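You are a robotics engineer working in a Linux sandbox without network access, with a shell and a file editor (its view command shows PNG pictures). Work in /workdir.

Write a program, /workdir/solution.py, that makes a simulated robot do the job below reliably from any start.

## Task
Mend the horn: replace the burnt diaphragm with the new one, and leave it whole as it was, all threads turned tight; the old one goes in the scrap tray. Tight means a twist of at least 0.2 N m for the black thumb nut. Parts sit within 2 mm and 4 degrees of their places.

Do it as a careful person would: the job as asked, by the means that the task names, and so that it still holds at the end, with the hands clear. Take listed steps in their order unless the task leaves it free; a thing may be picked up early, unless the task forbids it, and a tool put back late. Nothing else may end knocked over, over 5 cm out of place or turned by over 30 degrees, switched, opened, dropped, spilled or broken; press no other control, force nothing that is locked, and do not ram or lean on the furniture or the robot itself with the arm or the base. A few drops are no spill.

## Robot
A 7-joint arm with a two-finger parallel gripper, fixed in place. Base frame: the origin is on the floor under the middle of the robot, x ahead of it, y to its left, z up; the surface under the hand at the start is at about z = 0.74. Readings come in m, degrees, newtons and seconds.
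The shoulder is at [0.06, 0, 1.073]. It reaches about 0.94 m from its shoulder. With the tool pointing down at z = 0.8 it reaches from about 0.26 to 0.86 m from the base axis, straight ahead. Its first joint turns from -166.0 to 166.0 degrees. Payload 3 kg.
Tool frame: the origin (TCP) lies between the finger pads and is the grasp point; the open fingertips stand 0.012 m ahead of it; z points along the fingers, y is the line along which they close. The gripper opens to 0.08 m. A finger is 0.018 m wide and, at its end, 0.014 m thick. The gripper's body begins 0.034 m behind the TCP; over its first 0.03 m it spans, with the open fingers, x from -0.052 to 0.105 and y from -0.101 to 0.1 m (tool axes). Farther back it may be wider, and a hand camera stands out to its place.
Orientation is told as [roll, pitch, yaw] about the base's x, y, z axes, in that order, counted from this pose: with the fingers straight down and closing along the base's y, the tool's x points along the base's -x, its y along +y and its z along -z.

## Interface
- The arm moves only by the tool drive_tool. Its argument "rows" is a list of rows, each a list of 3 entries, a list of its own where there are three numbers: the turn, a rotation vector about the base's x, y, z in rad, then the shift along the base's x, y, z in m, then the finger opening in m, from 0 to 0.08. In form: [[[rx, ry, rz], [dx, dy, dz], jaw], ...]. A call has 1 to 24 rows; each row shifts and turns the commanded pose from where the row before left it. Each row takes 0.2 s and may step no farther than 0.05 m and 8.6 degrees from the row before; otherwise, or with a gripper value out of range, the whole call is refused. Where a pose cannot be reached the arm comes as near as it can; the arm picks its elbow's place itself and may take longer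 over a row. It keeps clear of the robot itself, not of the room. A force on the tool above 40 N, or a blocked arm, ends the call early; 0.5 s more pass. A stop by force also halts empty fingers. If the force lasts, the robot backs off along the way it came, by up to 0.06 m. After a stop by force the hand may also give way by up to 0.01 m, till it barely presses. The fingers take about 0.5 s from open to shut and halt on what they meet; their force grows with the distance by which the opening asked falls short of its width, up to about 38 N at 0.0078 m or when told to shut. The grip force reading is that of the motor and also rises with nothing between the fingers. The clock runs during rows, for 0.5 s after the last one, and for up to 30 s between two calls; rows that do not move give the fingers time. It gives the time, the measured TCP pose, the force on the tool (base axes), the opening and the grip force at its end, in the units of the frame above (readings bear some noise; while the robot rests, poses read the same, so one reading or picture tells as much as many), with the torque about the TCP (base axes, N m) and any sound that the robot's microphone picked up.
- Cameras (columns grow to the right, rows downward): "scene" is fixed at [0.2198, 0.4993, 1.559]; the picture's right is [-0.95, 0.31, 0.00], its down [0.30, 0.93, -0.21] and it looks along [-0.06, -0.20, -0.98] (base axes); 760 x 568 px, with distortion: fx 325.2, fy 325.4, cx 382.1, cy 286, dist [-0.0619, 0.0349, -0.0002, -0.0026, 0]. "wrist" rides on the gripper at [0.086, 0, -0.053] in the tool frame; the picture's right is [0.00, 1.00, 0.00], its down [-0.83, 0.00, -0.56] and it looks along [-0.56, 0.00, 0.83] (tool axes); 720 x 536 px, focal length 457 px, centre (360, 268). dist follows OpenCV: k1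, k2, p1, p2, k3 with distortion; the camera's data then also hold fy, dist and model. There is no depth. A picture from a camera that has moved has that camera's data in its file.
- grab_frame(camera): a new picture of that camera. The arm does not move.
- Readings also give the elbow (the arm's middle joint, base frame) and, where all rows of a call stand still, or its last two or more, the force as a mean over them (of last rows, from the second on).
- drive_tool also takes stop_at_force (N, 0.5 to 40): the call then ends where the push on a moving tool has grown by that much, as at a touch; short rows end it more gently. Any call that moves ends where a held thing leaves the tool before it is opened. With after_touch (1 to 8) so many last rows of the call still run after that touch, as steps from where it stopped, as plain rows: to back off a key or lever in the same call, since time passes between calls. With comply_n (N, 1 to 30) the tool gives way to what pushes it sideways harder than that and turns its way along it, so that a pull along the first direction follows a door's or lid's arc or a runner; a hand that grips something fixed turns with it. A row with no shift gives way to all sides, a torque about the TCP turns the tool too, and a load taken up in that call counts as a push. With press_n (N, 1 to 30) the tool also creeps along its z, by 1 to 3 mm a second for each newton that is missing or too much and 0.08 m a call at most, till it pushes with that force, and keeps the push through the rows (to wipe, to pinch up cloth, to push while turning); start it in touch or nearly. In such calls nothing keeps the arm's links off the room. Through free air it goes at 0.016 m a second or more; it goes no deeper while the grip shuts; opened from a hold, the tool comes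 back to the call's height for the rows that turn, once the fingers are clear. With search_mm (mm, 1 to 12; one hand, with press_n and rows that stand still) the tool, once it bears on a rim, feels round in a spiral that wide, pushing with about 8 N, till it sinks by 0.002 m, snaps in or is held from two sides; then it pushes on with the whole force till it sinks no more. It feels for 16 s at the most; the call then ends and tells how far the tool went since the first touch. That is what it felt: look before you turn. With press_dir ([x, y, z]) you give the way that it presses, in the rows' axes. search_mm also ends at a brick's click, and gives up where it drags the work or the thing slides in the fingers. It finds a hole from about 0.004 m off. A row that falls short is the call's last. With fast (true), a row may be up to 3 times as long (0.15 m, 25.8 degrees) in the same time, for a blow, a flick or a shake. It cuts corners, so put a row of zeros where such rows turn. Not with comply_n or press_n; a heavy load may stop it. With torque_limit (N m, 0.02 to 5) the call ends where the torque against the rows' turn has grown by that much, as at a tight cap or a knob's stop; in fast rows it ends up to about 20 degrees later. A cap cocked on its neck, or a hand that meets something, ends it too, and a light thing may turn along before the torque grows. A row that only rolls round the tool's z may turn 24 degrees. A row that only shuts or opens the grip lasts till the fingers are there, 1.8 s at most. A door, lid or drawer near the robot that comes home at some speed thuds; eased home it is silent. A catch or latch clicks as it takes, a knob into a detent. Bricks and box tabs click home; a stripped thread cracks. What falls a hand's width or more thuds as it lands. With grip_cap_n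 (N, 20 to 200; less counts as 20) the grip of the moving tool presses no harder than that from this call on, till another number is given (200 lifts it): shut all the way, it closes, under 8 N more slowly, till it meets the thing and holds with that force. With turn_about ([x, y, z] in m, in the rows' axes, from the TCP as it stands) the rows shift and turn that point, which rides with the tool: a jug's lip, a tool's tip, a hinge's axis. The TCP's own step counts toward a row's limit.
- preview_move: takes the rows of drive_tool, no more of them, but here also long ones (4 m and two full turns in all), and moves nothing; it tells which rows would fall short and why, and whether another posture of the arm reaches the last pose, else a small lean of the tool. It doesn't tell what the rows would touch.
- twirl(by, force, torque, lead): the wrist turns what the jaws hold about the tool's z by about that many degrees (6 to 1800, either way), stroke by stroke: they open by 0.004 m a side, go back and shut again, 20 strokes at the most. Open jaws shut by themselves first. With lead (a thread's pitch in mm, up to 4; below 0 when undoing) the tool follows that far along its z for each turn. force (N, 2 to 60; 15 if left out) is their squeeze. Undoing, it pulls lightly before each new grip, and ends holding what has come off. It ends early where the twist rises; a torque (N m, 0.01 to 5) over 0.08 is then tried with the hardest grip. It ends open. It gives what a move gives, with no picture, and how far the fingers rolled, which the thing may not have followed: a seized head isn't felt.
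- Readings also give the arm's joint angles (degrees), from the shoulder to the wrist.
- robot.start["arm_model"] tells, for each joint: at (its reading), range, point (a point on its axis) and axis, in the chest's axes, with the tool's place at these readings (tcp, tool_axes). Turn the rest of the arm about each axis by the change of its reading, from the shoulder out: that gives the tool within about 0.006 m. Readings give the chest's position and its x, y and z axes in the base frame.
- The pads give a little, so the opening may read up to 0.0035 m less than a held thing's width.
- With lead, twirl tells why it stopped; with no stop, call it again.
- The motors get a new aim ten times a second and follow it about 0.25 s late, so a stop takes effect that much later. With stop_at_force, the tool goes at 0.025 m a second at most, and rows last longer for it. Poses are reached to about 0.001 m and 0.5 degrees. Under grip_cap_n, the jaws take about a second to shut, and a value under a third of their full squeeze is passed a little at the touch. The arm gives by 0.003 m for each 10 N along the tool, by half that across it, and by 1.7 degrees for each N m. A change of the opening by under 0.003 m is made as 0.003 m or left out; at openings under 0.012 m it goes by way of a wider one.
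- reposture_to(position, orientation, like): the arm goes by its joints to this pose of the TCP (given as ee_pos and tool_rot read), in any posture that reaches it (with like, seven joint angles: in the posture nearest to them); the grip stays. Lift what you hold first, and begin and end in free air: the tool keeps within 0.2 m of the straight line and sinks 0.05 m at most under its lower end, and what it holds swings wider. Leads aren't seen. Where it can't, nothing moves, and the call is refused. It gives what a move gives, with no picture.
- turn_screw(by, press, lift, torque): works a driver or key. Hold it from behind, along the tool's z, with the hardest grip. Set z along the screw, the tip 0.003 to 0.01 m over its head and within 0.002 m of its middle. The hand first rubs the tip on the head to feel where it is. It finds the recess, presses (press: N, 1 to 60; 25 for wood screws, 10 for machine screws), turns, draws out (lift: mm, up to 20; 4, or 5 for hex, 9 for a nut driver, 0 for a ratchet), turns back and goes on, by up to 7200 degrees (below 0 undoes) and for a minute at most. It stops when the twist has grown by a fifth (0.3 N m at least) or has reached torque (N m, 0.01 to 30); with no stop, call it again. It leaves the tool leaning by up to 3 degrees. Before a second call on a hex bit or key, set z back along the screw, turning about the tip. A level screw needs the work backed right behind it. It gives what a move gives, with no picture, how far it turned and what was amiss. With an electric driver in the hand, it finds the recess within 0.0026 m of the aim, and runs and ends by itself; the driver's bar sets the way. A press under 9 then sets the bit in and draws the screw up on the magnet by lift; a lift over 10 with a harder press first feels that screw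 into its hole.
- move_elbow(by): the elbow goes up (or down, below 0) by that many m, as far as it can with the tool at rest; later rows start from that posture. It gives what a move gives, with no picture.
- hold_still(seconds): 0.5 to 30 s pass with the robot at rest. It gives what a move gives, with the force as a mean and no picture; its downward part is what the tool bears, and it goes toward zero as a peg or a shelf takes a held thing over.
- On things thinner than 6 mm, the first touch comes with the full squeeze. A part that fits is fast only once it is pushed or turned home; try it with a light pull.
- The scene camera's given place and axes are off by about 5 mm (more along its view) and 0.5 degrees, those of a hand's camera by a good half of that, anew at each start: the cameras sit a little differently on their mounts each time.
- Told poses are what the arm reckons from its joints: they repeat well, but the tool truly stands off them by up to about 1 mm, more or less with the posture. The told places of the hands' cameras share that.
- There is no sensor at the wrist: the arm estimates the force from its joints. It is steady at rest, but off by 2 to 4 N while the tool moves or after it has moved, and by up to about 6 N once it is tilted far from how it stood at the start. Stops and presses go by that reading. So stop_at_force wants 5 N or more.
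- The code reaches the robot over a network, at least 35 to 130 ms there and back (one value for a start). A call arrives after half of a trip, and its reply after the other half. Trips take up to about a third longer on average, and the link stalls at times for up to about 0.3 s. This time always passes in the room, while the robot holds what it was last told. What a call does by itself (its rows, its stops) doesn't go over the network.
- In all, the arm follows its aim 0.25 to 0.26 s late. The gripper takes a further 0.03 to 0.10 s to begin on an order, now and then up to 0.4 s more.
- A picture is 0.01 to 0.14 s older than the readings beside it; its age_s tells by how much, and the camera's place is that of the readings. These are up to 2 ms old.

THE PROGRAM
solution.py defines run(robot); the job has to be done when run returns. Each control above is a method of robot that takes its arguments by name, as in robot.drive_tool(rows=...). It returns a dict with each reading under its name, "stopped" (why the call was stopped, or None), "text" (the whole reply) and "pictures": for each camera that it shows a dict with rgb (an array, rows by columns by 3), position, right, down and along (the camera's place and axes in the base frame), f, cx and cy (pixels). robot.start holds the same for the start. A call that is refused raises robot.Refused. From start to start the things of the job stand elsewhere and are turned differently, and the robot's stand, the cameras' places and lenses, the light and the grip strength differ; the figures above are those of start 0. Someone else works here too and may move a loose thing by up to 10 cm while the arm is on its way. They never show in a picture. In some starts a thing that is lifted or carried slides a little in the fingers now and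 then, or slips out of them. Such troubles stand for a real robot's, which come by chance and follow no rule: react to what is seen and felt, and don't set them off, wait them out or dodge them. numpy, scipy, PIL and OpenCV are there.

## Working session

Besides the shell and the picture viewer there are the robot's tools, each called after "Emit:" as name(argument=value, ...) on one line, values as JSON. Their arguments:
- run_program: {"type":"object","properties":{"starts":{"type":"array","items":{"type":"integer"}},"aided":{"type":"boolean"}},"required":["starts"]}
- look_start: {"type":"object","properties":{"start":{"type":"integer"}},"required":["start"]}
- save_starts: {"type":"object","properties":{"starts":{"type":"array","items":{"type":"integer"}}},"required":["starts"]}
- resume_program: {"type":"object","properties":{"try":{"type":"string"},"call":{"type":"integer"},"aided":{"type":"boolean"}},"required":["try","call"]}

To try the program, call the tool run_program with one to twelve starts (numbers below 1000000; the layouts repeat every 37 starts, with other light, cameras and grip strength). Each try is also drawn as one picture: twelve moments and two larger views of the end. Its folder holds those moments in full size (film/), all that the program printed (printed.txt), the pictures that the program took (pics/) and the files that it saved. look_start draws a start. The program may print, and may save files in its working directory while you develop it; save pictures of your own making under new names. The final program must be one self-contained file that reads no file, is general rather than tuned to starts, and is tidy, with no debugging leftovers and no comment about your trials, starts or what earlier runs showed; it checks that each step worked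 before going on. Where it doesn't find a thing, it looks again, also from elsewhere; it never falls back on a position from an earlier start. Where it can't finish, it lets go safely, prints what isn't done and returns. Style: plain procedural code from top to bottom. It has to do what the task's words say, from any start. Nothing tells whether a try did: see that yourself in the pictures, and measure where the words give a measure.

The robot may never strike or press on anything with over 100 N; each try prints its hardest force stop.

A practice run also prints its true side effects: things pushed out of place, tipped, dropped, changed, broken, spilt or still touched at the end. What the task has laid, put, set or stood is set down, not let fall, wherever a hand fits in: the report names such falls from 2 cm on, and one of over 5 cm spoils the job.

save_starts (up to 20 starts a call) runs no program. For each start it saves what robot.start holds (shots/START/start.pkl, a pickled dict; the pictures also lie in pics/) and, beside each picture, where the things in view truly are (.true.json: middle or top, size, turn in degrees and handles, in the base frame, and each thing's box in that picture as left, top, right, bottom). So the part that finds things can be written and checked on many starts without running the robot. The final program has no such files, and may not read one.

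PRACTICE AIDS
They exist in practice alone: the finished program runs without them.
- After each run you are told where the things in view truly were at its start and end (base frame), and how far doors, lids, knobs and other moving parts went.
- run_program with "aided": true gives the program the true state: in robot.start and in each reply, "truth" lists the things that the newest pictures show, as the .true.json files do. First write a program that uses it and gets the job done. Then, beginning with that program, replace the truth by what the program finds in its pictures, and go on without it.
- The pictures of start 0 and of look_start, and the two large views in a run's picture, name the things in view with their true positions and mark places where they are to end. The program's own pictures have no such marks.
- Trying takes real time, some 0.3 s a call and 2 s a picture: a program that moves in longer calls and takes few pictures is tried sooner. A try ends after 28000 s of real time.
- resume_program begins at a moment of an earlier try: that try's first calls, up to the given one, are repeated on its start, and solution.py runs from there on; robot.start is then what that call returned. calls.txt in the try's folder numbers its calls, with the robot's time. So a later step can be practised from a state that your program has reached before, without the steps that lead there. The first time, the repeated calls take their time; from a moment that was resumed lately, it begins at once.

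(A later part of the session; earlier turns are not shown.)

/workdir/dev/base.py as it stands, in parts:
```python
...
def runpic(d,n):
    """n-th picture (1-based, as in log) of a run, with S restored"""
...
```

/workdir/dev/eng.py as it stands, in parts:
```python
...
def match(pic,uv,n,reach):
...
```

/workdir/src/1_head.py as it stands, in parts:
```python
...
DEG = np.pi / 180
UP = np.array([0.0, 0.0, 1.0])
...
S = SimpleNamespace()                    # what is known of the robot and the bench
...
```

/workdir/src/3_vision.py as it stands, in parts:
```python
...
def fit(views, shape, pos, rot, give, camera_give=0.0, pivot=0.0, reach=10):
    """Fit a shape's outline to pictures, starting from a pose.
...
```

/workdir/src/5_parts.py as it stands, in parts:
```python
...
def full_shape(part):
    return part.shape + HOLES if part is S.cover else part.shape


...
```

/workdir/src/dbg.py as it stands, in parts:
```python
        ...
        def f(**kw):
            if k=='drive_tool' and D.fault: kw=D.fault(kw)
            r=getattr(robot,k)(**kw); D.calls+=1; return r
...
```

```bash
cd /workdir; head -c 29000 src/5_parts.py
```

```text
# ---------------------------------------------------------------- finding loose parts

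def full_shape(part):
    return part.shape + HOLES if part is S.cover else part.shape


def support_under(point):
    """The point of the horn's top, the tray's floor or the bench that lies under or over this one."""
    if apart(point, S.horn_pos) < 0.056:
        return at_height(point, S.bench + (COVER_TOP if S.cover.mounted else PLATE))
    return at_height(point, S.bench + TRAY_FLOOR * in_tray(point))


def past_others(view, part):
    """The view with the parts that are like this one masked out."""
    poses = [(seat_of(other), S.horn_rot) if other.mounted else (other.pos, other.rot) for other in S.parts
             if other is not part and other.shape == part.shape and not other.lost]
    radius, bottom, top = part.shape[0][2:5]
    points = np.vstack([rim(radius + 0.001, bottom), rim(radius + 0.001, top)])
    return hidden_by(view, [pos + points @ rot.T for pos, rot in poses])


def looks_like(part, view, found):
    """Whether the colours are the part's: a diaphragm's ring is red, a nut darker than its ground."""
    def colours(points):
        pixels = project(view, points)
        return sample(view.log, pixels)[sample(view.clear, pixels) > 0]

    radius, bottom, top = part.shape[0][2:5]
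    inside = colours(found.pos + np.vstack([rim(0.82 * radius, bottom), rim(0.82 * radius, top)]) @ found.rot.T)
    around = colours(found.pos + rim(2.2 * radius, 0))
    if min(len(inside), len(around)) < 6:
        return False
    red = np.percentile(inside[:, 0] - inside[:, 1], 60) > 0.2
    if part in S.nuts:
        return not red and np.percentile(inside[:, 1], 25) < np.percentile(around[:, 1], 75) - 0.1
    return red == (part is not S.cover)


def see_upright(part, view):
    """Update a standing part's pose if the picture shows it close to where it was."""
    shape, view = full_shape(part), past_others(view, part)
    give = [0.003, 0.003, 0.0005, 0, 0, 3 * DEG * (part is S.cover)]
    starts = [(part.pos, part.rot)] + likely_poses([view], shape, part.pos, 0.02, 0.001, 3)
    found = max((fit([view], shape, pos, rot, give, reach=6) for pos, rot in starts), key=lambda f: f.score)
    note("  see", part.name, found.score, found.count, found.pos, looks_like(part, view, found))
    if found.score < 0.45 or found.count < 50 or not looks_like(part, view, found):
        return False
    part.pos, part.rot = found.pos, like_turn(found.rot, part.rot)
    return True


def all_turns(part, step):
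    """Turns, about this far apart, in which the part may have come to lie."""
    tilts = np.arange(0, 31 * DEG if part is S.cover else 181 * DEG, step)
    return [turn(pitched(yaw, tilt)) for tilt in tilts
            for yaw in np.linspace(0, 2 * np.pi, int(2 * np.pi * np.sin(tilt) / step) + 1, endpoint=False)]


def find_lying(part, views, foot, turns, least, lifts=(0,)):
    """The part's best fit near foot, or lifted so far over it, in one of these turns; None if it is poor."""
    views = [past_others(view, part) for view in views]
    shifts = np.vstack([level_grid(lift * UP, 0.015, 0.0015).reshape(-1, 3) for lift in lifts])
    fits = best_fits(views, part.shape, [(resting(part, foot, rot), rot) for rot in turns], shifts,
                     [0.002, 0.002, 0.002, 5 * DEG, 5 * DEG, 0], part.waist)
    for found in fits:
        gap = found.pos[2] + extent(part, found.rot)[0] - foot[2]
        found.score -= 40 * max(-gap - 0.0015, 0) + 15 * np.clip(gap - 0.001, 0, 0.006)
    fits = [f for f in fits if f.count > 50 * len(views) and any(looks_like(part, view, f) for view in views)]
    found = max(fits, key=lambda f: f.score, default=None)
    note("  lying", part.name, len(views), foot, found and found.score, found and found.pos, found and found.rot[:, 2])
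    return found if found is not None and found.score > least else None


def see_part(part, view):
    """Update a loose part's pose from a close picture; tells whether it is still there."""
    if upright(part):
        return see_upright(part, view)
    found = find_lying(part, [view], foot_of(part), [part.rot], 0.45)
    if found is not None:
        part.pos, part.rot = found.pos, found.rot
    return found is not None


def sightings(part, view, centre, span):
    """Places within span of centre where the picture shows something like the part, each with a merit.

    What stands out where the bench was bare has the greater merit.
    """
    cell, view, seen_at = 0.002, past_others(view, part), []
    for middle, reach in ((at_height(centre, S.bench), span), (support_under(S.horn_pos), 0.05)):
        grid = level_grid(middle, reach, cell)
        colours, seen = from_above(view, grid + 0.01 * UP)
        tone = colours[..., 0] * (part not in S.nuts) - colours[..., 1]
        near, wide = (ndimage.gaussian_filter(tone * seen, k * part.radius / cell)
                      / (ndimage.gaussian_filter(1.0 * seen, k * part.radius / cell) + 1e-6) for k in (0.5, 1.2))
        blobs = np.where(seen & (near - wide > 0.08), near - wide, 0)
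        places = [grid[index] for index in peaks(blobs, 6, 8)]
        places += [pos for pos, _ in likely_poses([view], part.shape, middle, reach, cell, 4)]
        for foot in map(support_under, places):
            if abs(foot[2] - middle[2]) < 0.01 and 0.28 < apart(foot, SHOULDER) < 1.0:
                found = find_lying(part, [view], foot, all_turns(part, 30 * DEG), 0.35)
                if found is not None:
                    place = support_under(found.pos + part.waist * found.rot[:, 2])
                    bare = np.count_nonzero(S.bare[apart(S.grid, place) < 0.015]) * S.cell ** 2 / (np.pi * 0.015 ** 2)
                    seen_at.append((found.score + 0.4 * (bare > 0.9), place))
    return seen_at


def inspect(part, foot):
    """Look at a place from three sides; if the part lies there, note how."""
    views = [look_at(foot + 0.01 * UP, 0.3, bearing(foot) + side * DEG) for side in (-70, 10, 90)]
    lifts = np.arange(0, 0.013 if foot[2] < S.bench + 0.05 else 0.034, 0.003)
    found = find_lying(part, views, foot, all_turns(part, 15 * DEG), 0.56, lifts)
    if found is None:
        return False
    part.pos, part.lost = found.pos, False
    if found.rot[2, 2] < np.cos(5 * DEG):
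        part.rot = found.rot
    else:
        part.rot = turn(azimuth(part.rot[:, 0]) * UP)
        if abs(found.pos[2] - foot[2]) < 0.003:
            part.pos[2] = foot[2]
    return True


def search_views(part):
    """Pictures with the middle and span of what they show: round where the part was, then all over the bench."""
    if part.pos is not None:
        place = at_height(part.pos, S.bench)
        for side in (0, 80):
            yield look_at(place, 0.4, bearing(place) + side * DEG, 10 * DEG), place, 0.25
    for out in (0.52, 0.38):
        for side in (0, 22, -22, 44, -44):
            angle = bearing(S.horn_pos) + side * DEG
            yield overview(angle, out), SHOULDER + (out + 0.15) * heading(angle), 0.35


def search_part(part, views=None):
    """Find a part that is lost, and how it lies; doubtful sightings are looked into last."""
    doubtful, checked = [], []

    def found_at(seen_at, most):
        most += len(checked)
        for _, place in sorted(seen_at, key=lambda sighting: -sighting[0]):
            if len(checked) < most and all(apart(place, other) > 0.012 for other in checked):
                checked.append(place)
                if inspect(part, place):
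                    return True
        return False

    for view, centre, span in views or search_views(part):
        seen_at = sightings(part, view, centre, span)
        if found_at([sighting for sighting in seen_at if sighting[0] > 0.78], 3):
            return
        doubtful += seen_at
    if not found_at(doubtful, 12):
        raise Trouble(f"the {part.name} was not found")


def see_held(view):
    """Update the pose of the part in the hand."""
    part = S.held
    pos, rot = S.pos + S.axes @ S.held_pos, S.axes @ S.held_rot
    give = [0.0015, 0.0015, 0.0015, 1.5 * DEG, 1.5 * DEG, 2 * DEG * (part is S.cover)]
    found = fit([view], full_shape(part), pos, rot, give, pivot=part.waist)
    note("  held", part.name, found.score, found.count, (S.axes.T @ (found.pos - S.pos)) * 1e3, S.axes.T @ found.rot[:, 2] / DEG, azimuth((rot.T @ found.rot)[:, 0]) / DEG)
    if found.score > 0.4:
        S.held_pos, S.held_rot = S.axes.T @ (found.pos - S.pos), S.axes.T @ found.rot


# ---------------------------------------------------------------- picking and placing

def hold(part, pos, rot):
    """Note that the shut fingers hold the part, which has this pose."""
    S.held, S.held_pos, S.held_rot = part, S.axes.T @ (pos - S.pos), S.axes.T @ rot
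    S.held_pos[1] -= (S.held_pos + part.waist * S.held_rot[:, 2])[1]


def let_go():
    """Open a little, note where the part stays, and rise."""
    part, S.held = S.held, None
    part.pos, part.rot = S.pos + S.axes @ S.held_pos, S.axes @ S.held_rot
    if part.rot[2, 2] > np.cos(10 * DEG):
        part.rot = turn(azimuth(part.rot[:, 0]) * UP)
    else:
        part.lost = True
    set_jaw(part.width + 0.01)
    move(S.pos + 0.05 * UP)


def close_on(part, pos, yaw, lean, over):
    """Come down with open fingers from this far over a part, and shut them."""
    line_up(pos + over * UP, yaw, lean)
    lower_to(pos)
    line_up(pos, yaw, lean)
    drive([row(jaw=part.width + 0.003), row(jaw=0.0), row(jaw=0.0)])
    if abs(S.width - part.width + 0.001) > 0.003:
        set_jaw(part.opening)
        raise Trouble(f"the fingers missed the {part.name}")


def grip_point(part, yaw, pitch):
    """Where the TCP goes to take a part by its waist; a pitched hand takes it a little short."""
    foot = foot_of(part)
    height = max(foot[2] + part.grip - FINGERTIP + finger_depth(pitch), part.pos[2] + part.waist * part.rot[2, 2])
    return at_height(foot, height) + 0.1 * part.width * np.clip(pitch / (10 * DEG), -1, 1) * heading(yaw)


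def ways_to_grip(part):
    """Options for the hand; the nearer it lies along the part's axis, the cheaper."""
    foot, axis = foot_of(part), part.rot[:, 2]
    sides = SIDES
    if abs(axis[2]) < np.cos(8 * DEG):
        side = wrap(azimuth(axis) - bearing(foot) - 45 * DEG, 180 * DEG) + 45 * DEG
        sides = [s for s in side + np.array([0, -180, 180]) * DEG if -95 * DEG < s < 185 * DEG]
    for side in sides:
        yaw = bearing(foot) + side
        for pitch in PITCHES:
            off = abs(wrap(pitch - np.arctan2(axis @ heading(yaw), axis[2])))
            cost = 1.15 * off + 0.3 * (off > 1.5 * DEG) + 0.03 * abs(side - 10 * DEG)
            yield cost, foot, grip_point(part, yaw, pitch), yaw, pitch


def ways_to_draw(part):
    """Options for the shut fingers to press on the near side of a part's top."""
    foot = foot_of(part)
    for inside in (0.007, 0.004, 0.002):
        touch = at_height(foot, part.pos[2] + part.shape[0][4]) - (part.radius - inside) * heading(bearing(foot))
        for yaw in bearing(foot) + np.arange(-90, 201, 10) * DEG:
            for pitch in PITCHES[np.abs(PITCHES) > 10 * DEG]:
                corner = tool_axes(yaw, pitched(yaw, pitch)) @ [-0.009 * np.sign(pitch), 0, FINGERTIP]
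                yield abs(pitch) - 100 * inside, foot, touch - corner, yaw, pitch


def draw_out(part):
    """With the fingertips, draw a part that cannot be gripped to where it can."""
    start, choices = part.pos, []
    for side in np.array([0, 40, -40, 80, -80]) * DEG:
        shift = -0.055 * heading(bearing(start) + side)
        part.pos = start + shift
        grip = plan_hand(part, part.opening, ways_to_grip(part))
        if grip is not None and apart(part.pos, S.horn_pos) > 0.09 + part.radius:
            choices.append((grip.cost + abs(side), shift))
    part.pos = start
    for _, shift in sorted(choices, key=lambda choice: choice[0]):
        way = plan_hand(part, 0.0, ways_to_draw(part), shift)
        if way is not None:
            break
    else:
        part.lost = True
        raise Trouble(f"the hand cannot get at the {part.name}")
    note(" draw", part.name, part.pos, shift, (way.yaw - bearing(part.pos)) / DEG, way.pitch / DEG, way.cost)
    S.failed.append(way)
    lean = pitched(way.yaw, way.pitch)
    travel(way.pos + 0.04 * UP, way.yaw, lean, 0.06)
    part.lost = not see_part(part, wrist_view())
    if not part.lost and apart(part.pos, start) < 0.006:
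        pos = way.pos + part.pos - start
        set_jaw(0.0)
        line_up(pos + 0.012 * UP, way.yaw, lean)
        if not feel_to(pos - 0.004 * UP, 5) or S.pos[2] > pos[2] + 0.004:
            raise Trouble(f"the fingertips did not come down on the {part.name}")
        note("  touch", (S.pos - pos) * 1e3)
        drive([row(shift=-0.0045 * UP), row()])
        drive([row(shift=shift / 11)] * 11, stop_at_force=20)
        part.pos, part.lost = part.pos + at_height(S.pos - pos, 0), True
        move(S.pos + 0.03 * UP)
    S.failed.pop()


def pick_up(part):
    """Look at a part from close by, grip it and lift it free."""
    for _ in range(6):
        if part.lost:
            search_part(part)
        if part.mounted:
            part.pos, part.rot = seat_of(part), S.horn_rot
        way = plan_hand(part, part.opening, ways_to_grip(part))
        if way is None:
            draw_out(part)
            continue
        note(" pick", part.name, part.pos, part.rot[:, 2], (way.yaw - bearing(part.pos)) / DEG, way.pitch / DEG, way.cost)
        S.failed.append(way)
        lean = pitched(way.yaw, way.pitch)
        travel(way.pos + 0.05 * UP, way.yaw, lean, part.opening)
        raise_elbow()
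        view = wrist_view()
        S.failed.pop()
        if part.mounted:
            see_horn(view)
            part.pos, part.rot = seat_of(part), S.horn_rot
        part.lost = not (see_part(part, view) or part.mounted)
        if not part.lost and apart(foot_of(part), way.floor) < 0.008:
            break
    else:
        raise Trouble(f"the {part.name} does not stay where it was seen")
    S.failed.append(way)
    pos = grip_point(part, way.yaw, way.pitch)
    close_on(part, pos, way.yaw, lean, part.pos[2] + extent(part, part.rot)[1] + 0.019 - pos[2])
    S.failed.pop()
    hold(part, part.pos, part.rot)
    if feel_to(pos + (0.036 if part.mounted else 0.012) * UP, 15):
        move(pos)
        let_go()
        raise Trouble(f"the {part.name} does not come free")
    part.mounted = False


def held_pitch():
    """The hand's pitch at which the part in it is upright."""
    return np.arctan2(S.held_rot[0, 2], -S.held_rot[2, 2])


def pose_to_put(point, yaw, tilt=0.0):
    """The tool's position and lean, at this yaw, with which the part in it rests on point, tilted so."""
    lean = swing(tool_axes(yaw, NO_LEAN) @ S.held_rot[:, 2], turn(pitched(yaw, tilt)) @ UP)
    axes = tool_axes(yaw, lean)
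    return resting(S.held, point, axes @ S.held_rot) - axes @ S.held_pos, lean


def ways_down(spots):
    """Options for the hand to set its part down; the more upright the part, the cheaper."""
    best = held_pitch()
    pitches = [best] if abs(best) < 20 * DEG else [p for p in [best, *PITCHES[::2]] if p * best > 0]
    for cost, point in spots:
        for yaw in bearing(point) + SIDES:
            for pitch in pitches:
                axes = tool_axes(yaw, pitched(yaw, pitch))
                pos = resting(S.held, point, axes @ S.held_rot) - axes @ S.held_pos
                pos[2] = max(pos[2], point[2] + finger_depth(pitch))
                yield (cost + 3 * abs(pitch - best) + 0.03 * abs(yaw - bearing(point)) + 0.03 * abs(yaw - S.yaw),
                       point, pos, yaw, pitch)


def carry_over(point, yaw, tilt=0.0):
    """Bring the part in the hand over a place and see how it sits in the fingers."""
    pos, lean = pose_to_put(point, yaw, tilt)
    travel(pos + 0.05 * UP, yaw, lean)
    raise_elbow()
    view = wrist_view()
    see_held(view)
    return view


def set_down(spots):
    """Set the part in the hand down at one of these places, as upright as the hand can."""
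    part = S.held
    way = plan_hand(part, part.width + 0.01, ways_down(spots))
    if way is None:
        raise Trouble(f"the hand has no room to set the {part.name} down")
    tilt = way.pitch - held_pitch()
    note(" set down", part.name, way.floor, (way.yaw - bearing(way.floor)) / DEG, way.pitch / DEG, tilt / DEG, way.cost)
    S.failed.append(way)
    carry_over(way.floor, way.yaw, tilt)
    pos, lean = pose_to_put(way.floor, way.yaw, tilt)
    line_up(pos + 0.03 * UP, way.yaw, lean)
    touched = feel_to(pos - 0.008 * UP)
    note("  touch", touched, (S.pos - pos) * 1e3)
    if not touched or S.pos[2] > max(pos[2], way.pos[2]) + 0.007:
        S.bare &= apart(S.grid, way.floor) > part.radius
        raise Trouble(f"the {part.name} did not come to rest on its place")
    S.failed.pop()
    let_go()
    part.pos, part.spot = resting(part, way.floor, part.rot), way.floor
    part.lost = part.lost or not see_part(part, wrist_view())


def park(part):
    """Stand a part upright on a free place of the bench; one that has tumbled takes more than one grip."""
    for _ in range(6):
        if S.held is not part:
            pick_up(part)
        set_down(free_spots(part))
        if part.lost:
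            search_part(part)
        if upright(part):
            return
    raise Trouble(f"the {part.name} does not stay upright")


def scrap(part):
    """Lay a part in the scrap tray, unless it is there, and see that it lies inside."""
    if part.lost:
        search_part(part)
    if part.mounted or S.held is part or not in_tray(foot_of(part), 0.01):
        if S.held is not part:
            pick_up(part)
        if abs(held_pitch()) > 25 * DEG:
            park(part)
            pick_up(part)
        find_tray()
        set_down([(0.0, S.tray_pos + TRAY_FLOOR * UP)])
    view = find_tray()
    part.lost = not any(merit > 0.5 and in_tray(place, 0.01) for merit, place in sightings(part, view, S.tray_pos, 0.09))
    if part.lost:
        raise Trouble(f"the {part.name} is not in the tray")


def take_upright(part):
    """Have a part in the hand with its axis along the tool's, by a second grip if need be."""
    for _ in range(4):
        if S.held is not part:
            pick_up(part)
        if -S.held_rot[2, 2] > np.cos(3 * DEG):
            return
        park(part)
    raise Trouble(f"the {part.name} cannot be gripped from straight above")


def slide_home(pos, slack):
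    """Lower the part in the hand to pos, feeling for the way in if it bears on a rim."""
    feel_to(pos - 0.003 * UP)
    note("  first touch", (S.pos - pos) * 1e3)
    if S.pos[2] > pos[2] + slack:
        drive([row()] * 24, press_n=8, search_mm=4)
        note("searched", (S.pos - pos) * 1e3)
    if S.pos[2] > pos[2] + slack:
        raise Trouble(f"the {S.held.name} does not go on")


def mount(part):
    """Put the new diaphragm on its boss, or the cover over the studs."""
    take_upright(part)

    def yaw_to_fit():
        seat, horn_yaw = seat_of(part), azimuth(S.horn_rot[:, 0])
        if part is not S.cover:
            return bearing(seat) + wrap(horn_yaw - bearing(seat), 60 * DEG)
        side = wrap(horn_yaw - azimuth((DOWN @ S.held_rot)[:, 0]) - bearing(seat) - 45 * DEG)
        return bearing(seat) + 45 * DEG + (side if abs(side) < 130 * DEG else wrap(side, 120 * DEG))

    see_horn(carry_over(seat_of(part) + 0.012 * UP, yaw_to_fit()))
    yaw = S.yaw + wrap(yaw_to_fit() - S.yaw, 60 * DEG)
    pos, lean = pose_to_put(seat_of(part), yaw)
    line_up(pos + (STUD_TOP - PLATE + 0.003 if part is S.cover else 0.011) * UP, yaw, lean)
    slide_home(pos, 0.002)
    let_go()
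    view = wrist_view()
    found = fit([view], part.shape, seat_of(part), np.eye(3), [0.002, 0.002, 0.002, 2 * DEG, 2 * DEG, 0])
    note("mounted", part.name, found.score, (found.pos - seat_of(part)) * 1e3, found.rot[:, 2] / DEG)
    if found.score < 0.4 or np.linalg.norm(found.pos - seat_of(part)) > 0.002 or found.rot[2, 2] < np.cos(2.5 * DEG):
        part.lost = True
        raise Trouble(f"the {part.name} does not sit on its place")
    part.mounted, part.spot = True, None


# ---------------------------------------------------------------- threads

def wind(way, lean, angle=180, jaw=0.0, step=22.5):
    """Rows that roll the tool about its own axis; way 1 undoes and -1 does up."""
    return [row(-tool_axes(0, lean)[:, 2] * way * step * DEG, jaw=jaw)] * round(angle / step)


def stroke(way, lean, rise, new_grip=True):
    """Turn the nut half a turn, after taking a new grip that much higher."""
    rows = [row(shift=rise * UP)]
    if new_grip:
        rows += [row(jaw=0.036)] + wind(-way, lean, jaw=0.036) + [row(jaw=0.029), row(jaw=0.0)]
    stopped = drive(rows + wind(way, lean) + [row(jaw=0.0)])
    if stopped or not 0.021 < S.width < 0.028:
        raise Trouble(f"the nut could not be turned: {stopped}")


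def comes_along(pull):
    """Pull on the nut lightly; it follows if it is not on its thread."""
    before = S.pos[2]
    drive([row(shift=pull * UP), row()])
    note("  pull", (S.pos[2] - before) * 1e3)
    return S.pos[2] - before > pull / 2


def grip_on_stud(nut, side):
    """Grip a nut that is on its stud; returns the tool's lean."""
    pos = seat_of(nut) + nut.grip * UP
    yaw, lean = bearing(pos) + side * DEG, lean_to_reach(pos)
    travel(pos + 0.05 * UP, yaw, lean, nut.opening)
    raise_elbow()
    see_horn(wrist_view())
    close_on(nut, seat_of(nut) + nut.grip * UP, yaw, lean, 0.017)
    return lean


def take_off(nut):
    """Undo a nut and park it."""
    if nut.mounted:
        lean = grip_on_stud(nut, -45)
        rise = 0.0
        for nut.strokes in range(1, 25):
            stroke(1, lean, rise, nut.strokes > 1)
            if comes_along(0.003):
                break
            rise = THREAD_PITCH / 2 * (nut.strokes < 14) - 0.003
        else:
            raise Trouble("a nut does not come off its thread")
        note("off after", nut.strokes)
        nut.mounted = False
        hold(nut, S.pos + nut.grip * S.axes[:, 2], S.axes @ DOWN)
        if feel_to(S.pos + 0.012 * UP, 15):
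            raise Trouble("a nut catches on its stud")
    park(nut)


def start_thread(nut):
    """Set a nut on its stud and turn it until the thread holds it; returns the tool's lean."""
    take_upright(nut)
    top = seat_of(nut) + (STUD_TOP - COVER_TOP) * UP
    yaw, lean = bearing(top) + 135 * DEG, lean_to_reach(top + nut.grip * UP)
    travel(top + (nut.grip + 0.04) * UP, yaw, lean)
    raise_elbow()
    view = wrist_view()
    see_held(view)
    see_horn(view)
    pos = seat_of(nut) + (STUD_TOP - COVER_TOP) * UP - tool_axes(yaw, lean) @ S.held_pos
    line_up(pos + 0.004 * UP, yaw, lean)
    slide_home(pos - 0.003 * UP, 0.0015)
    rise = -0.0012
    for count in range(5):
        stroke(-1, lean, rise, count > 0)
        if not comes_along(0.003):
            S.held, nut.mounted, nut.spot = None, True, None
            return lean
        rise = -0.003
    raise Trouble("a nut does not take its thread")


def put_on(nut):
    """Screw a nut down and turn it tight."""
    if nut.mounted:
        lean = grip_on_stud(nut, 135)
    else:
        lean = start_thread(nut)
        rise = 0.0012 - 0.003
        for _ in range(nut.strokes - 3):
            stroke(-1, lean, rise - THREAD_PITCH / 2)
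            rise = 0.0
        drive([row(jaw=0.036)] + wind(1, lean, jaw=0.036))
    for _ in range(4):
        reading = take_reading(S.robot.twirl(by=720, lead=THREAD_PITCH * 1000, force=20, torque=0.3))
        note("twirl", reading.get("fingers rolled"), reading)
        S.jaw = S.width
        if "torque asked" in (reading["stopped"] or ""):
            break
    else:
        move(S.pos + 0.05 * UP, jaw=nut.opening)
        take_off(nut)
        nut.lost = True
        raise Trouble("a nut did not get tight")
    move(S.pos + 0.05 * UP, jaw=nut.opening)
    lean = grip_on_stud(nut, 45)
    for _ in range(6):
        drive(wind(-1, lean, 6, step=2) + [row()] * 2)
        note("  tighten", S.reading["ft_torque"][2])
    set_jaw(nut.opening)
    move(S.pos + 0.05 * UP)
    found = fit([wrist_view()], NUT, seat_of(nut), np.eye(3), [0.0003, 0.0003, 0.003, 0, 0, 0])
    note("nut down", found.score, (found.pos - seat_of(nut)) * 1e3)
    if found.pos[2] > seat_of(nut)[2] + 0.002:
        raise Trouble("a nut is not all the way down")
```

```bash
cd /workdir; cat dev/t19.py; echo ------; cat dev/x4.py; echo ------; cat dev/base.py; echo -----; cat dev/ed.py; echo ----; cat dev/key.py; ls; ls tries 2>/dev/null | tail -20
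```

```text
exec(open('/workdir/dev/base.py').read())
import re
def shape2(kind):
    out=[]
    for c in horn_shape():
        if c[2]==0.003 and kind:
            out+=[(c[0],c[1],0.003,c[3],0.122,'ts'),(c[0],c[1],0.002,STUD_TOP,STUD_TOP,'t')]
            if S.cover.mounted and kind>1: out+=[(c[0],c[1],0.0037,COVER_TOP,COVER_TOP,'t')]
        else: out.append(c)
    return [c if c[0] or c[1] else c[:5]+("",) for c in out]
for d in sys.argv[1:]:
    L=open(f'/workdir/runs/{d}/log.txt').read().split('\n'); n=0; out=[]
    for l in L:
        m=re.match(r' +PIC (\d+)',l)
        if m: n=int(m.group(1))
        if l.startswith('  horn '):
            v=past_held(runpic(d,n)); sh=horn_shape()
            if S.held is S.cover or any(p.mounted for p in S.nuts) and n<30: continue
            f=fit([v],sh,S.horn_pos,S.horn_rot,[0.002, 0.002, 0.001, 0.2 * DEG, 0.2 * DEG, 2 * DEG],pivot=COVER_TOP)
            o='%d%s'%(n,S.held.name[:1] if S.held else '')
            for kind in (0,2):
                t=time.time()
                F=best_fits([v],shape2(kind),[(f.pos,f.rot@turn(a*DEG*UP)) for a in np.arange(-60,60,1.5)],np.zeros((1,3)),[0.0005,0.0005,0,0,0,1*DEG],0)
                F.sort(key=lambda g:-g.score); a=[azimuth((f.rot.T@g.rot)[:,0])/DEG for g in F]
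                o+=' %.1f(%.2f)'%(a[0],F[0].score)
            out.append(o)
    print(d,' | '.join(out),'%.2fs'%(time.time()-t))
------
def experiment():
    rng=np.random.default_rng(int(abs(S.pos.sum()*1e4+S.robot.start['pictures']['wrist']['rgb'].sum()))); D.left=5; D.last=None
    def fault(kw):
        rows=kw['rows']
        if S.held is None or len(kw)>1 or len(rows)<4 or D.left<=0 or abs(held_pitch())>40*DEG: return kw
        if any(r[2]>0 for r in rows) or sum(np.linalg.norm(r[1]) for r in rows)<0.04: return kw
        if rng.random()>(0.16 if S.held in S.nuts else 0.25): return kw
        k=rng.integers(1,len(rows)-1); D.left-=1
        rows=[list(r) for r in rows[:min(k+2,22)]]
        for r in rows[k:]: r[2]=S.held.width+0.012
        note(' FAULT',S.held.name,k,len(kw['rows']))
        return dict(rows=rows+[row(jaw=S.held.width+0.012),row(jaw=0.0)])
    D.fault=fault
    return False
------
exec(open('/workdir/dev/common.py').read())
for _f in ('2_motion','4_scene','5_parts'): exec(open(f'/workdir/src/{_f}.py').read())
def note(*a): pass
def init():
    vars(S).update(held=None, bench=0.74, tray_pos=None, failed=[])
    S.nuts = [new_part("thumb nut", NUT + COLLAR, 0.026, 0.0106, 0.015, 0.04, (x, y, COVER_TOP)) for x, y in STUDS]
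    S.cover = new_part("cover", COVER, 0.017, 0.033, 0.037, 0.04, (0, 0, PLATE))
    S.old = new_part("burnt diaphragm", RING + DOME, 0.058, 0.006, 0.014, 0.076, (0, 0, PLATE))
    S.new = new_part("new diaphragm", RING + DOME, 0.058, 0.006, 0.014, 0.076, (0, 0, PLATE))
    S.new.mounted = False
    S.parts = S.nuts + [S.cover, S.old, S.new]
def runpic(d,n):
    """n-th picture (1-based, as in log) of a run, with S restored"""
    PP=pickle.load(open(f'/workdir/runs/{d}/pics.pkl','rb')); P=PP[n-1]
    F=sorted(glob.glob(f'/workdir/runs/{d}/pics/*wrist.png'),key=lambda f:int(f.split('/')[-1].split('_')[0]))
    F=F[-len(PP):]
    init(); v=wview(F[n-1],P['width'],P['cam'],P.get('ee')); S.bench=P['bench']; S.horn_pos,S.horn_rot=P['horn']
    for p,m,q in zip(S.parts,P['mounted'],P['pos']): p.mounted=m; p.pos=q
    for p,r in zip(S.parts,P.get('rot',[])): p.rot=r
    if 'tray' in P: S.tray_pos,S.tray_yaw=P['tray']
    if P['held']:
        S.held=[p for p in S.parts if p.name==P['held'][0]][0]; S.held_pos,S.held_rot=P['held'][1:]
    v.truth=P['truth']; return v
-----
def sub(p,a,b):
    p='/workdir/'+p; s=open(p).read(); assert s.count(a)==1,(p,s.count(a),a); open(p,'w').write(s.replace(a,b))
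def between(p,a,b,new):
    p='/workdir/'+p; s=open(p).read(); i=s.index(a); j=s.index(b,i) if b else len(s); open(p,'w').write(s[:i]+new+s[j:])
----
import sys,re
d=sys.argv[1]; a=int(sys.argv[2]) if len(sys.argv)>2 else 0; b=int(sys.argv[3]) if len(sys.argv)>3 else 10**6
for i,l in enumerate(open(f'/workdir/runs/{d}/log.txt'),1):
    if not a<=i<=b: continue
    if l.startswith('   ') and not ('left the' in l or 'limit' in l or 'heard' in l): continue
    if l.startswith(('  pull','  tighten','  horn',' state','  tray','twirl','  calib')): continue
    if l.startswith('  lying') and ' 1 [' in l and 'v' not in sys.argv[4:]: continue
    if l.startswith('   '): l=re.sub(r' [rFTJ]\[.*?\]','',l)
    print(i,l.rstrip().replace(', ',',').replace('thumb ','').replace(' diaphragm','')[:150])
__pycache__
body.py
dev
lib0.py
mont.py
ortho.py
pics
runs
shots
solution.py
src
src_017
start0
tab.py
tab.txt
tab2.py
view
```

```bash
cd /workdir; cat dev/t20.py; cat dev/t15.py; ls dev
```

```text
exec(open('/workdir/dev/base.py').read())
import re
def wide(view):
    part=S.held; pos, rot = S.pos + S.axes @ S.held_pos, S.axes @ S.held_rot
    give = [0.0015, 0.0015, 0.0015, 1.5 * DEG, 1.5 * DEG, 2 * DEG * (part is S.cover)]
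    found = fit([view], full_shape(part), pos, rot, give, pivot=part.waist)
    shifts=level_grid(np.zeros(3),0.012,0.001).reshape(-1,3)[:,[0,2,1]]@S.axes.T
    turns=[turn(a*DEG*S.axes[:,1])@rot for a in range(-24,25,4)]
    F=best_fits([view],full_shape(part),[(pos+part.waist*(rot-r)[:,2],r) for r in turns],shifts,give,part.waist)
    g=max(F,key=lambda f:f.score)
    D=lambda f:'%.2f(%d) %s %s'%(f.score,f.count,np.round(S.axes.T@(f.pos-S.pos)*1e3,1),np.round((S.axes.T@f.rot[:,2])[:2]/DEG))
    return D(found)+'  ->  '+D(g)
for d in sys.argv[1:]:
    L=open(f'/workdir/runs/{d}/log.txt').read().split('\n'); n=0
    for l in L:
        m=re.match(r' +PIC (\d+)',l)
        if m: n=int(m.group(1))
        if l.startswith('  held '):
            v=runpic(d,n); t=time.time(); print(d[-3:],n,S.held.name[:5],wide(v),'%.1fs'%(time.time()-t))
import re,glob,numpy as np,collections
H=collections.defaultdict(list); F=collections.defaultdict(list)
for d in sorted(glob.glob('/workdir/runs/017_*')+glob.glob('/workdir/runs/02[347]_*')):
    L=open(d+'/log.txt').read().split('\n'); name=None; step=''
    for i,l in enumerate(L):
        if l.startswith('=='): step=l
        m=re.match(r'  held (.*?) ([\d.]+) (\d+) \[(.*?)\] \[(.*?)\] (.*)',l)
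        if m:
            name=m.group(1).split()[-1]; p=np.array(eval(m.group(4))); a=np.array(eval(m.group(5))); s=float(m.group(2))
            if abs(a[0])<6 and a[2]<0: H[name].append((s,*p,*a[:2]))
            if s<0.55: print(d[-12:],i+1,l[:120])
        m=re.match(r'  first touch \[(.*?)\]',l)
        if m:
            z=eval(m.group(1))[2]; F[name].append(z)
            if abs(z)>1.2: print(d[-12:],i+1,name,l,[x[:50] for x in L[i+1:i+4] if x.startswith('searched')])
np.set_printoptions(precision=2,suppress=True,linewidth=200)
for k,v in H.items(): print(k,len(v)); print(np.percentile(np.array(v),[0,3,50,97,100],axis=0))
for k,v in F.items(): print(k,len(v),np.percentile(v,[0,3,10,50,90,97,100]))
base.py
common.py
e1.py
e2.py
e3.py
e4.py
e5.py
e6.py
e7.py
ed.py
eng.py
g1.py
g2.py
key.py
moves.py
show.py
t1.py
t10.py
t11.py
t12.py
t13.py
t14.py
t15.py
t16.py
t17.py
t18.py
t19.py
t2.py
t20.py
t3.py
t4.py
t5.py
t6.py
t7.py
t8.py
t9.py
x1.py
x2.py
x3.py
x4.py
x5.py
x6.py
```

```bash
cd /workdir; cat > dev/t21.py <<'E'
exec(open('/workdir/dev/base.py').read())
import re
def wide(view):
    part=S.held; pos, rot = S.pos + S.axes @ S.held_pos, S.axes @ S.held_rot
    give = [0.0015, 0.0015, 0.0015, 1.5 * DEG, 1.5 * DEG, 2 * DEG * (part is S.cover)]
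    F = [fit([view], full_shape(part), pos-d*UP, rot, give, pivot=part.waist) for d in (0,0.002,0.004,0.006,0.008)]
    D=lambda f:'%.2f(%d) %s %s'%(f.score,f.count,np.round(S.axes.T@(f.pos-S.pos)*1e3,1),np.round((S.axes.T@f.rot[:,2])[:2]/DEG))
    g=max(F,key=lambda f:f.score)
    if F[0].score<0.55 or np.linalg.norm(g.pos-F[0].pos)>0.0007: return ' | '.join(D(f) for f in F)
for d in sys.argv[1:]:
    L=open(f'/workdir/runs/{d}/log.txt').read().split('\n'); n=0
    for l in L:
        m=re.match(r' +PIC (\d+)',l)
        if m: n=int(m.group(1))
        if l.startswith('  held '):
            v=runpic(d,n); w=wide(v)
            if w: print(d[-3:],n,S.held.name[:5],w)
E
ls runs | tail -30; python3 dev/t21.py 027_start176 017_start13 027_start153 027_start156 2>&1 | cut -c1-330
```

```text
017_start20
017_start28
017_start29
017_start32
017_start35
017_start4
017_start5
017_start8
018_start5
019_start5
020_start5
021_start5
022_start5
023_start13
023_start15
023_start4
023_start8
024_start101
024_start102
024_start103
024_start104
025_start116
025_start119
025_start120
025_start133
026_start133
027_start153
027_start156
027_start170
027_start176
176 55 thumb 0.20(71) [ 0.4  0.2 15.7] [0. 0.] | 0.61(73) [ 0.1 -0.1 18.1] [-0. -0.] | 0.57(73) [-0.4 -0.1 18.4] [-0. -0.] | 0.18(74) [ 0.3 -0.5 21.5] [ 0. -0.] | 0.17(74) [ 0.5  0.  23.6] [-0. -0.]
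176 56 thumb 0.23(71) [ 0.1 -0.4 15.1] [-0. -0.] | 0.61(72) [ 0.3 -0.1 18.3] [-1.  1.] | 0.62(72) [-0.2 -0.1 18.7] [-1.  1.] | 0.28(83) [-0.5  2.2 21.3] [-0. -0.] | 0.19(74) [ 0.4 -0.1 23.8] [-0. -0.]
176 57 thumb 0.25(70) [-0.1  0.3 15.2] [-0. -0.] | 0.22(72) [ 0.3  0.2 18. ] [-0. -0.] | 0.67(73) [ 0.5  0.2 20.9] [-0. -0.] | 0.67(73) [ 0.1  0.2 21.3] [-0. -0.] | 0.66(73) [-0.3  0.2 21.6] [-0.  0.]
t13 22 thumb 0.27(71) [ 0.4 -0.6 15.9] [-1. -0.] | 0.41(73) [-0.1 -0.1 17.8] [ 0. -0.] | 0.40(73) [-0.6 -0.1 18.3] [ 0. -0.] | 0.20(77) [-0.3  1.1 21.6] [ 0. -0.] | 0.15(80) [-0.   1.  23.8] [-0. -0.]
t13 29 thumb 0.24(71) [ 0.  -0.6 15.3] [-0.  0.] | 0.43(71) [-0.5 -0.3 17.3] [1. 0.] | 0.42(73) [-1.1 -0.2 17.8] [ 1. -0.] | 0.21(74) [-0.4 -0.4 21. ] [ 0. -0.] | 0.17(75) [-0.2  0.  23.2] [-0.  0.]
t13 56 thumb 0.41(72) [-0.1 -0.  15.4] [-1. -0.] | 0.40(72) [ 0.8 -0.1 18. ] [ 1. -0.] | 0.41(72) [ 0.  -0.2 18.7] [1. 0.] | 0.44(74) [-1.3 -0.  20.4] [-0. -0.] | 0.14(75) [-0.4 -1.  22.7] [ 0. -0.]
```

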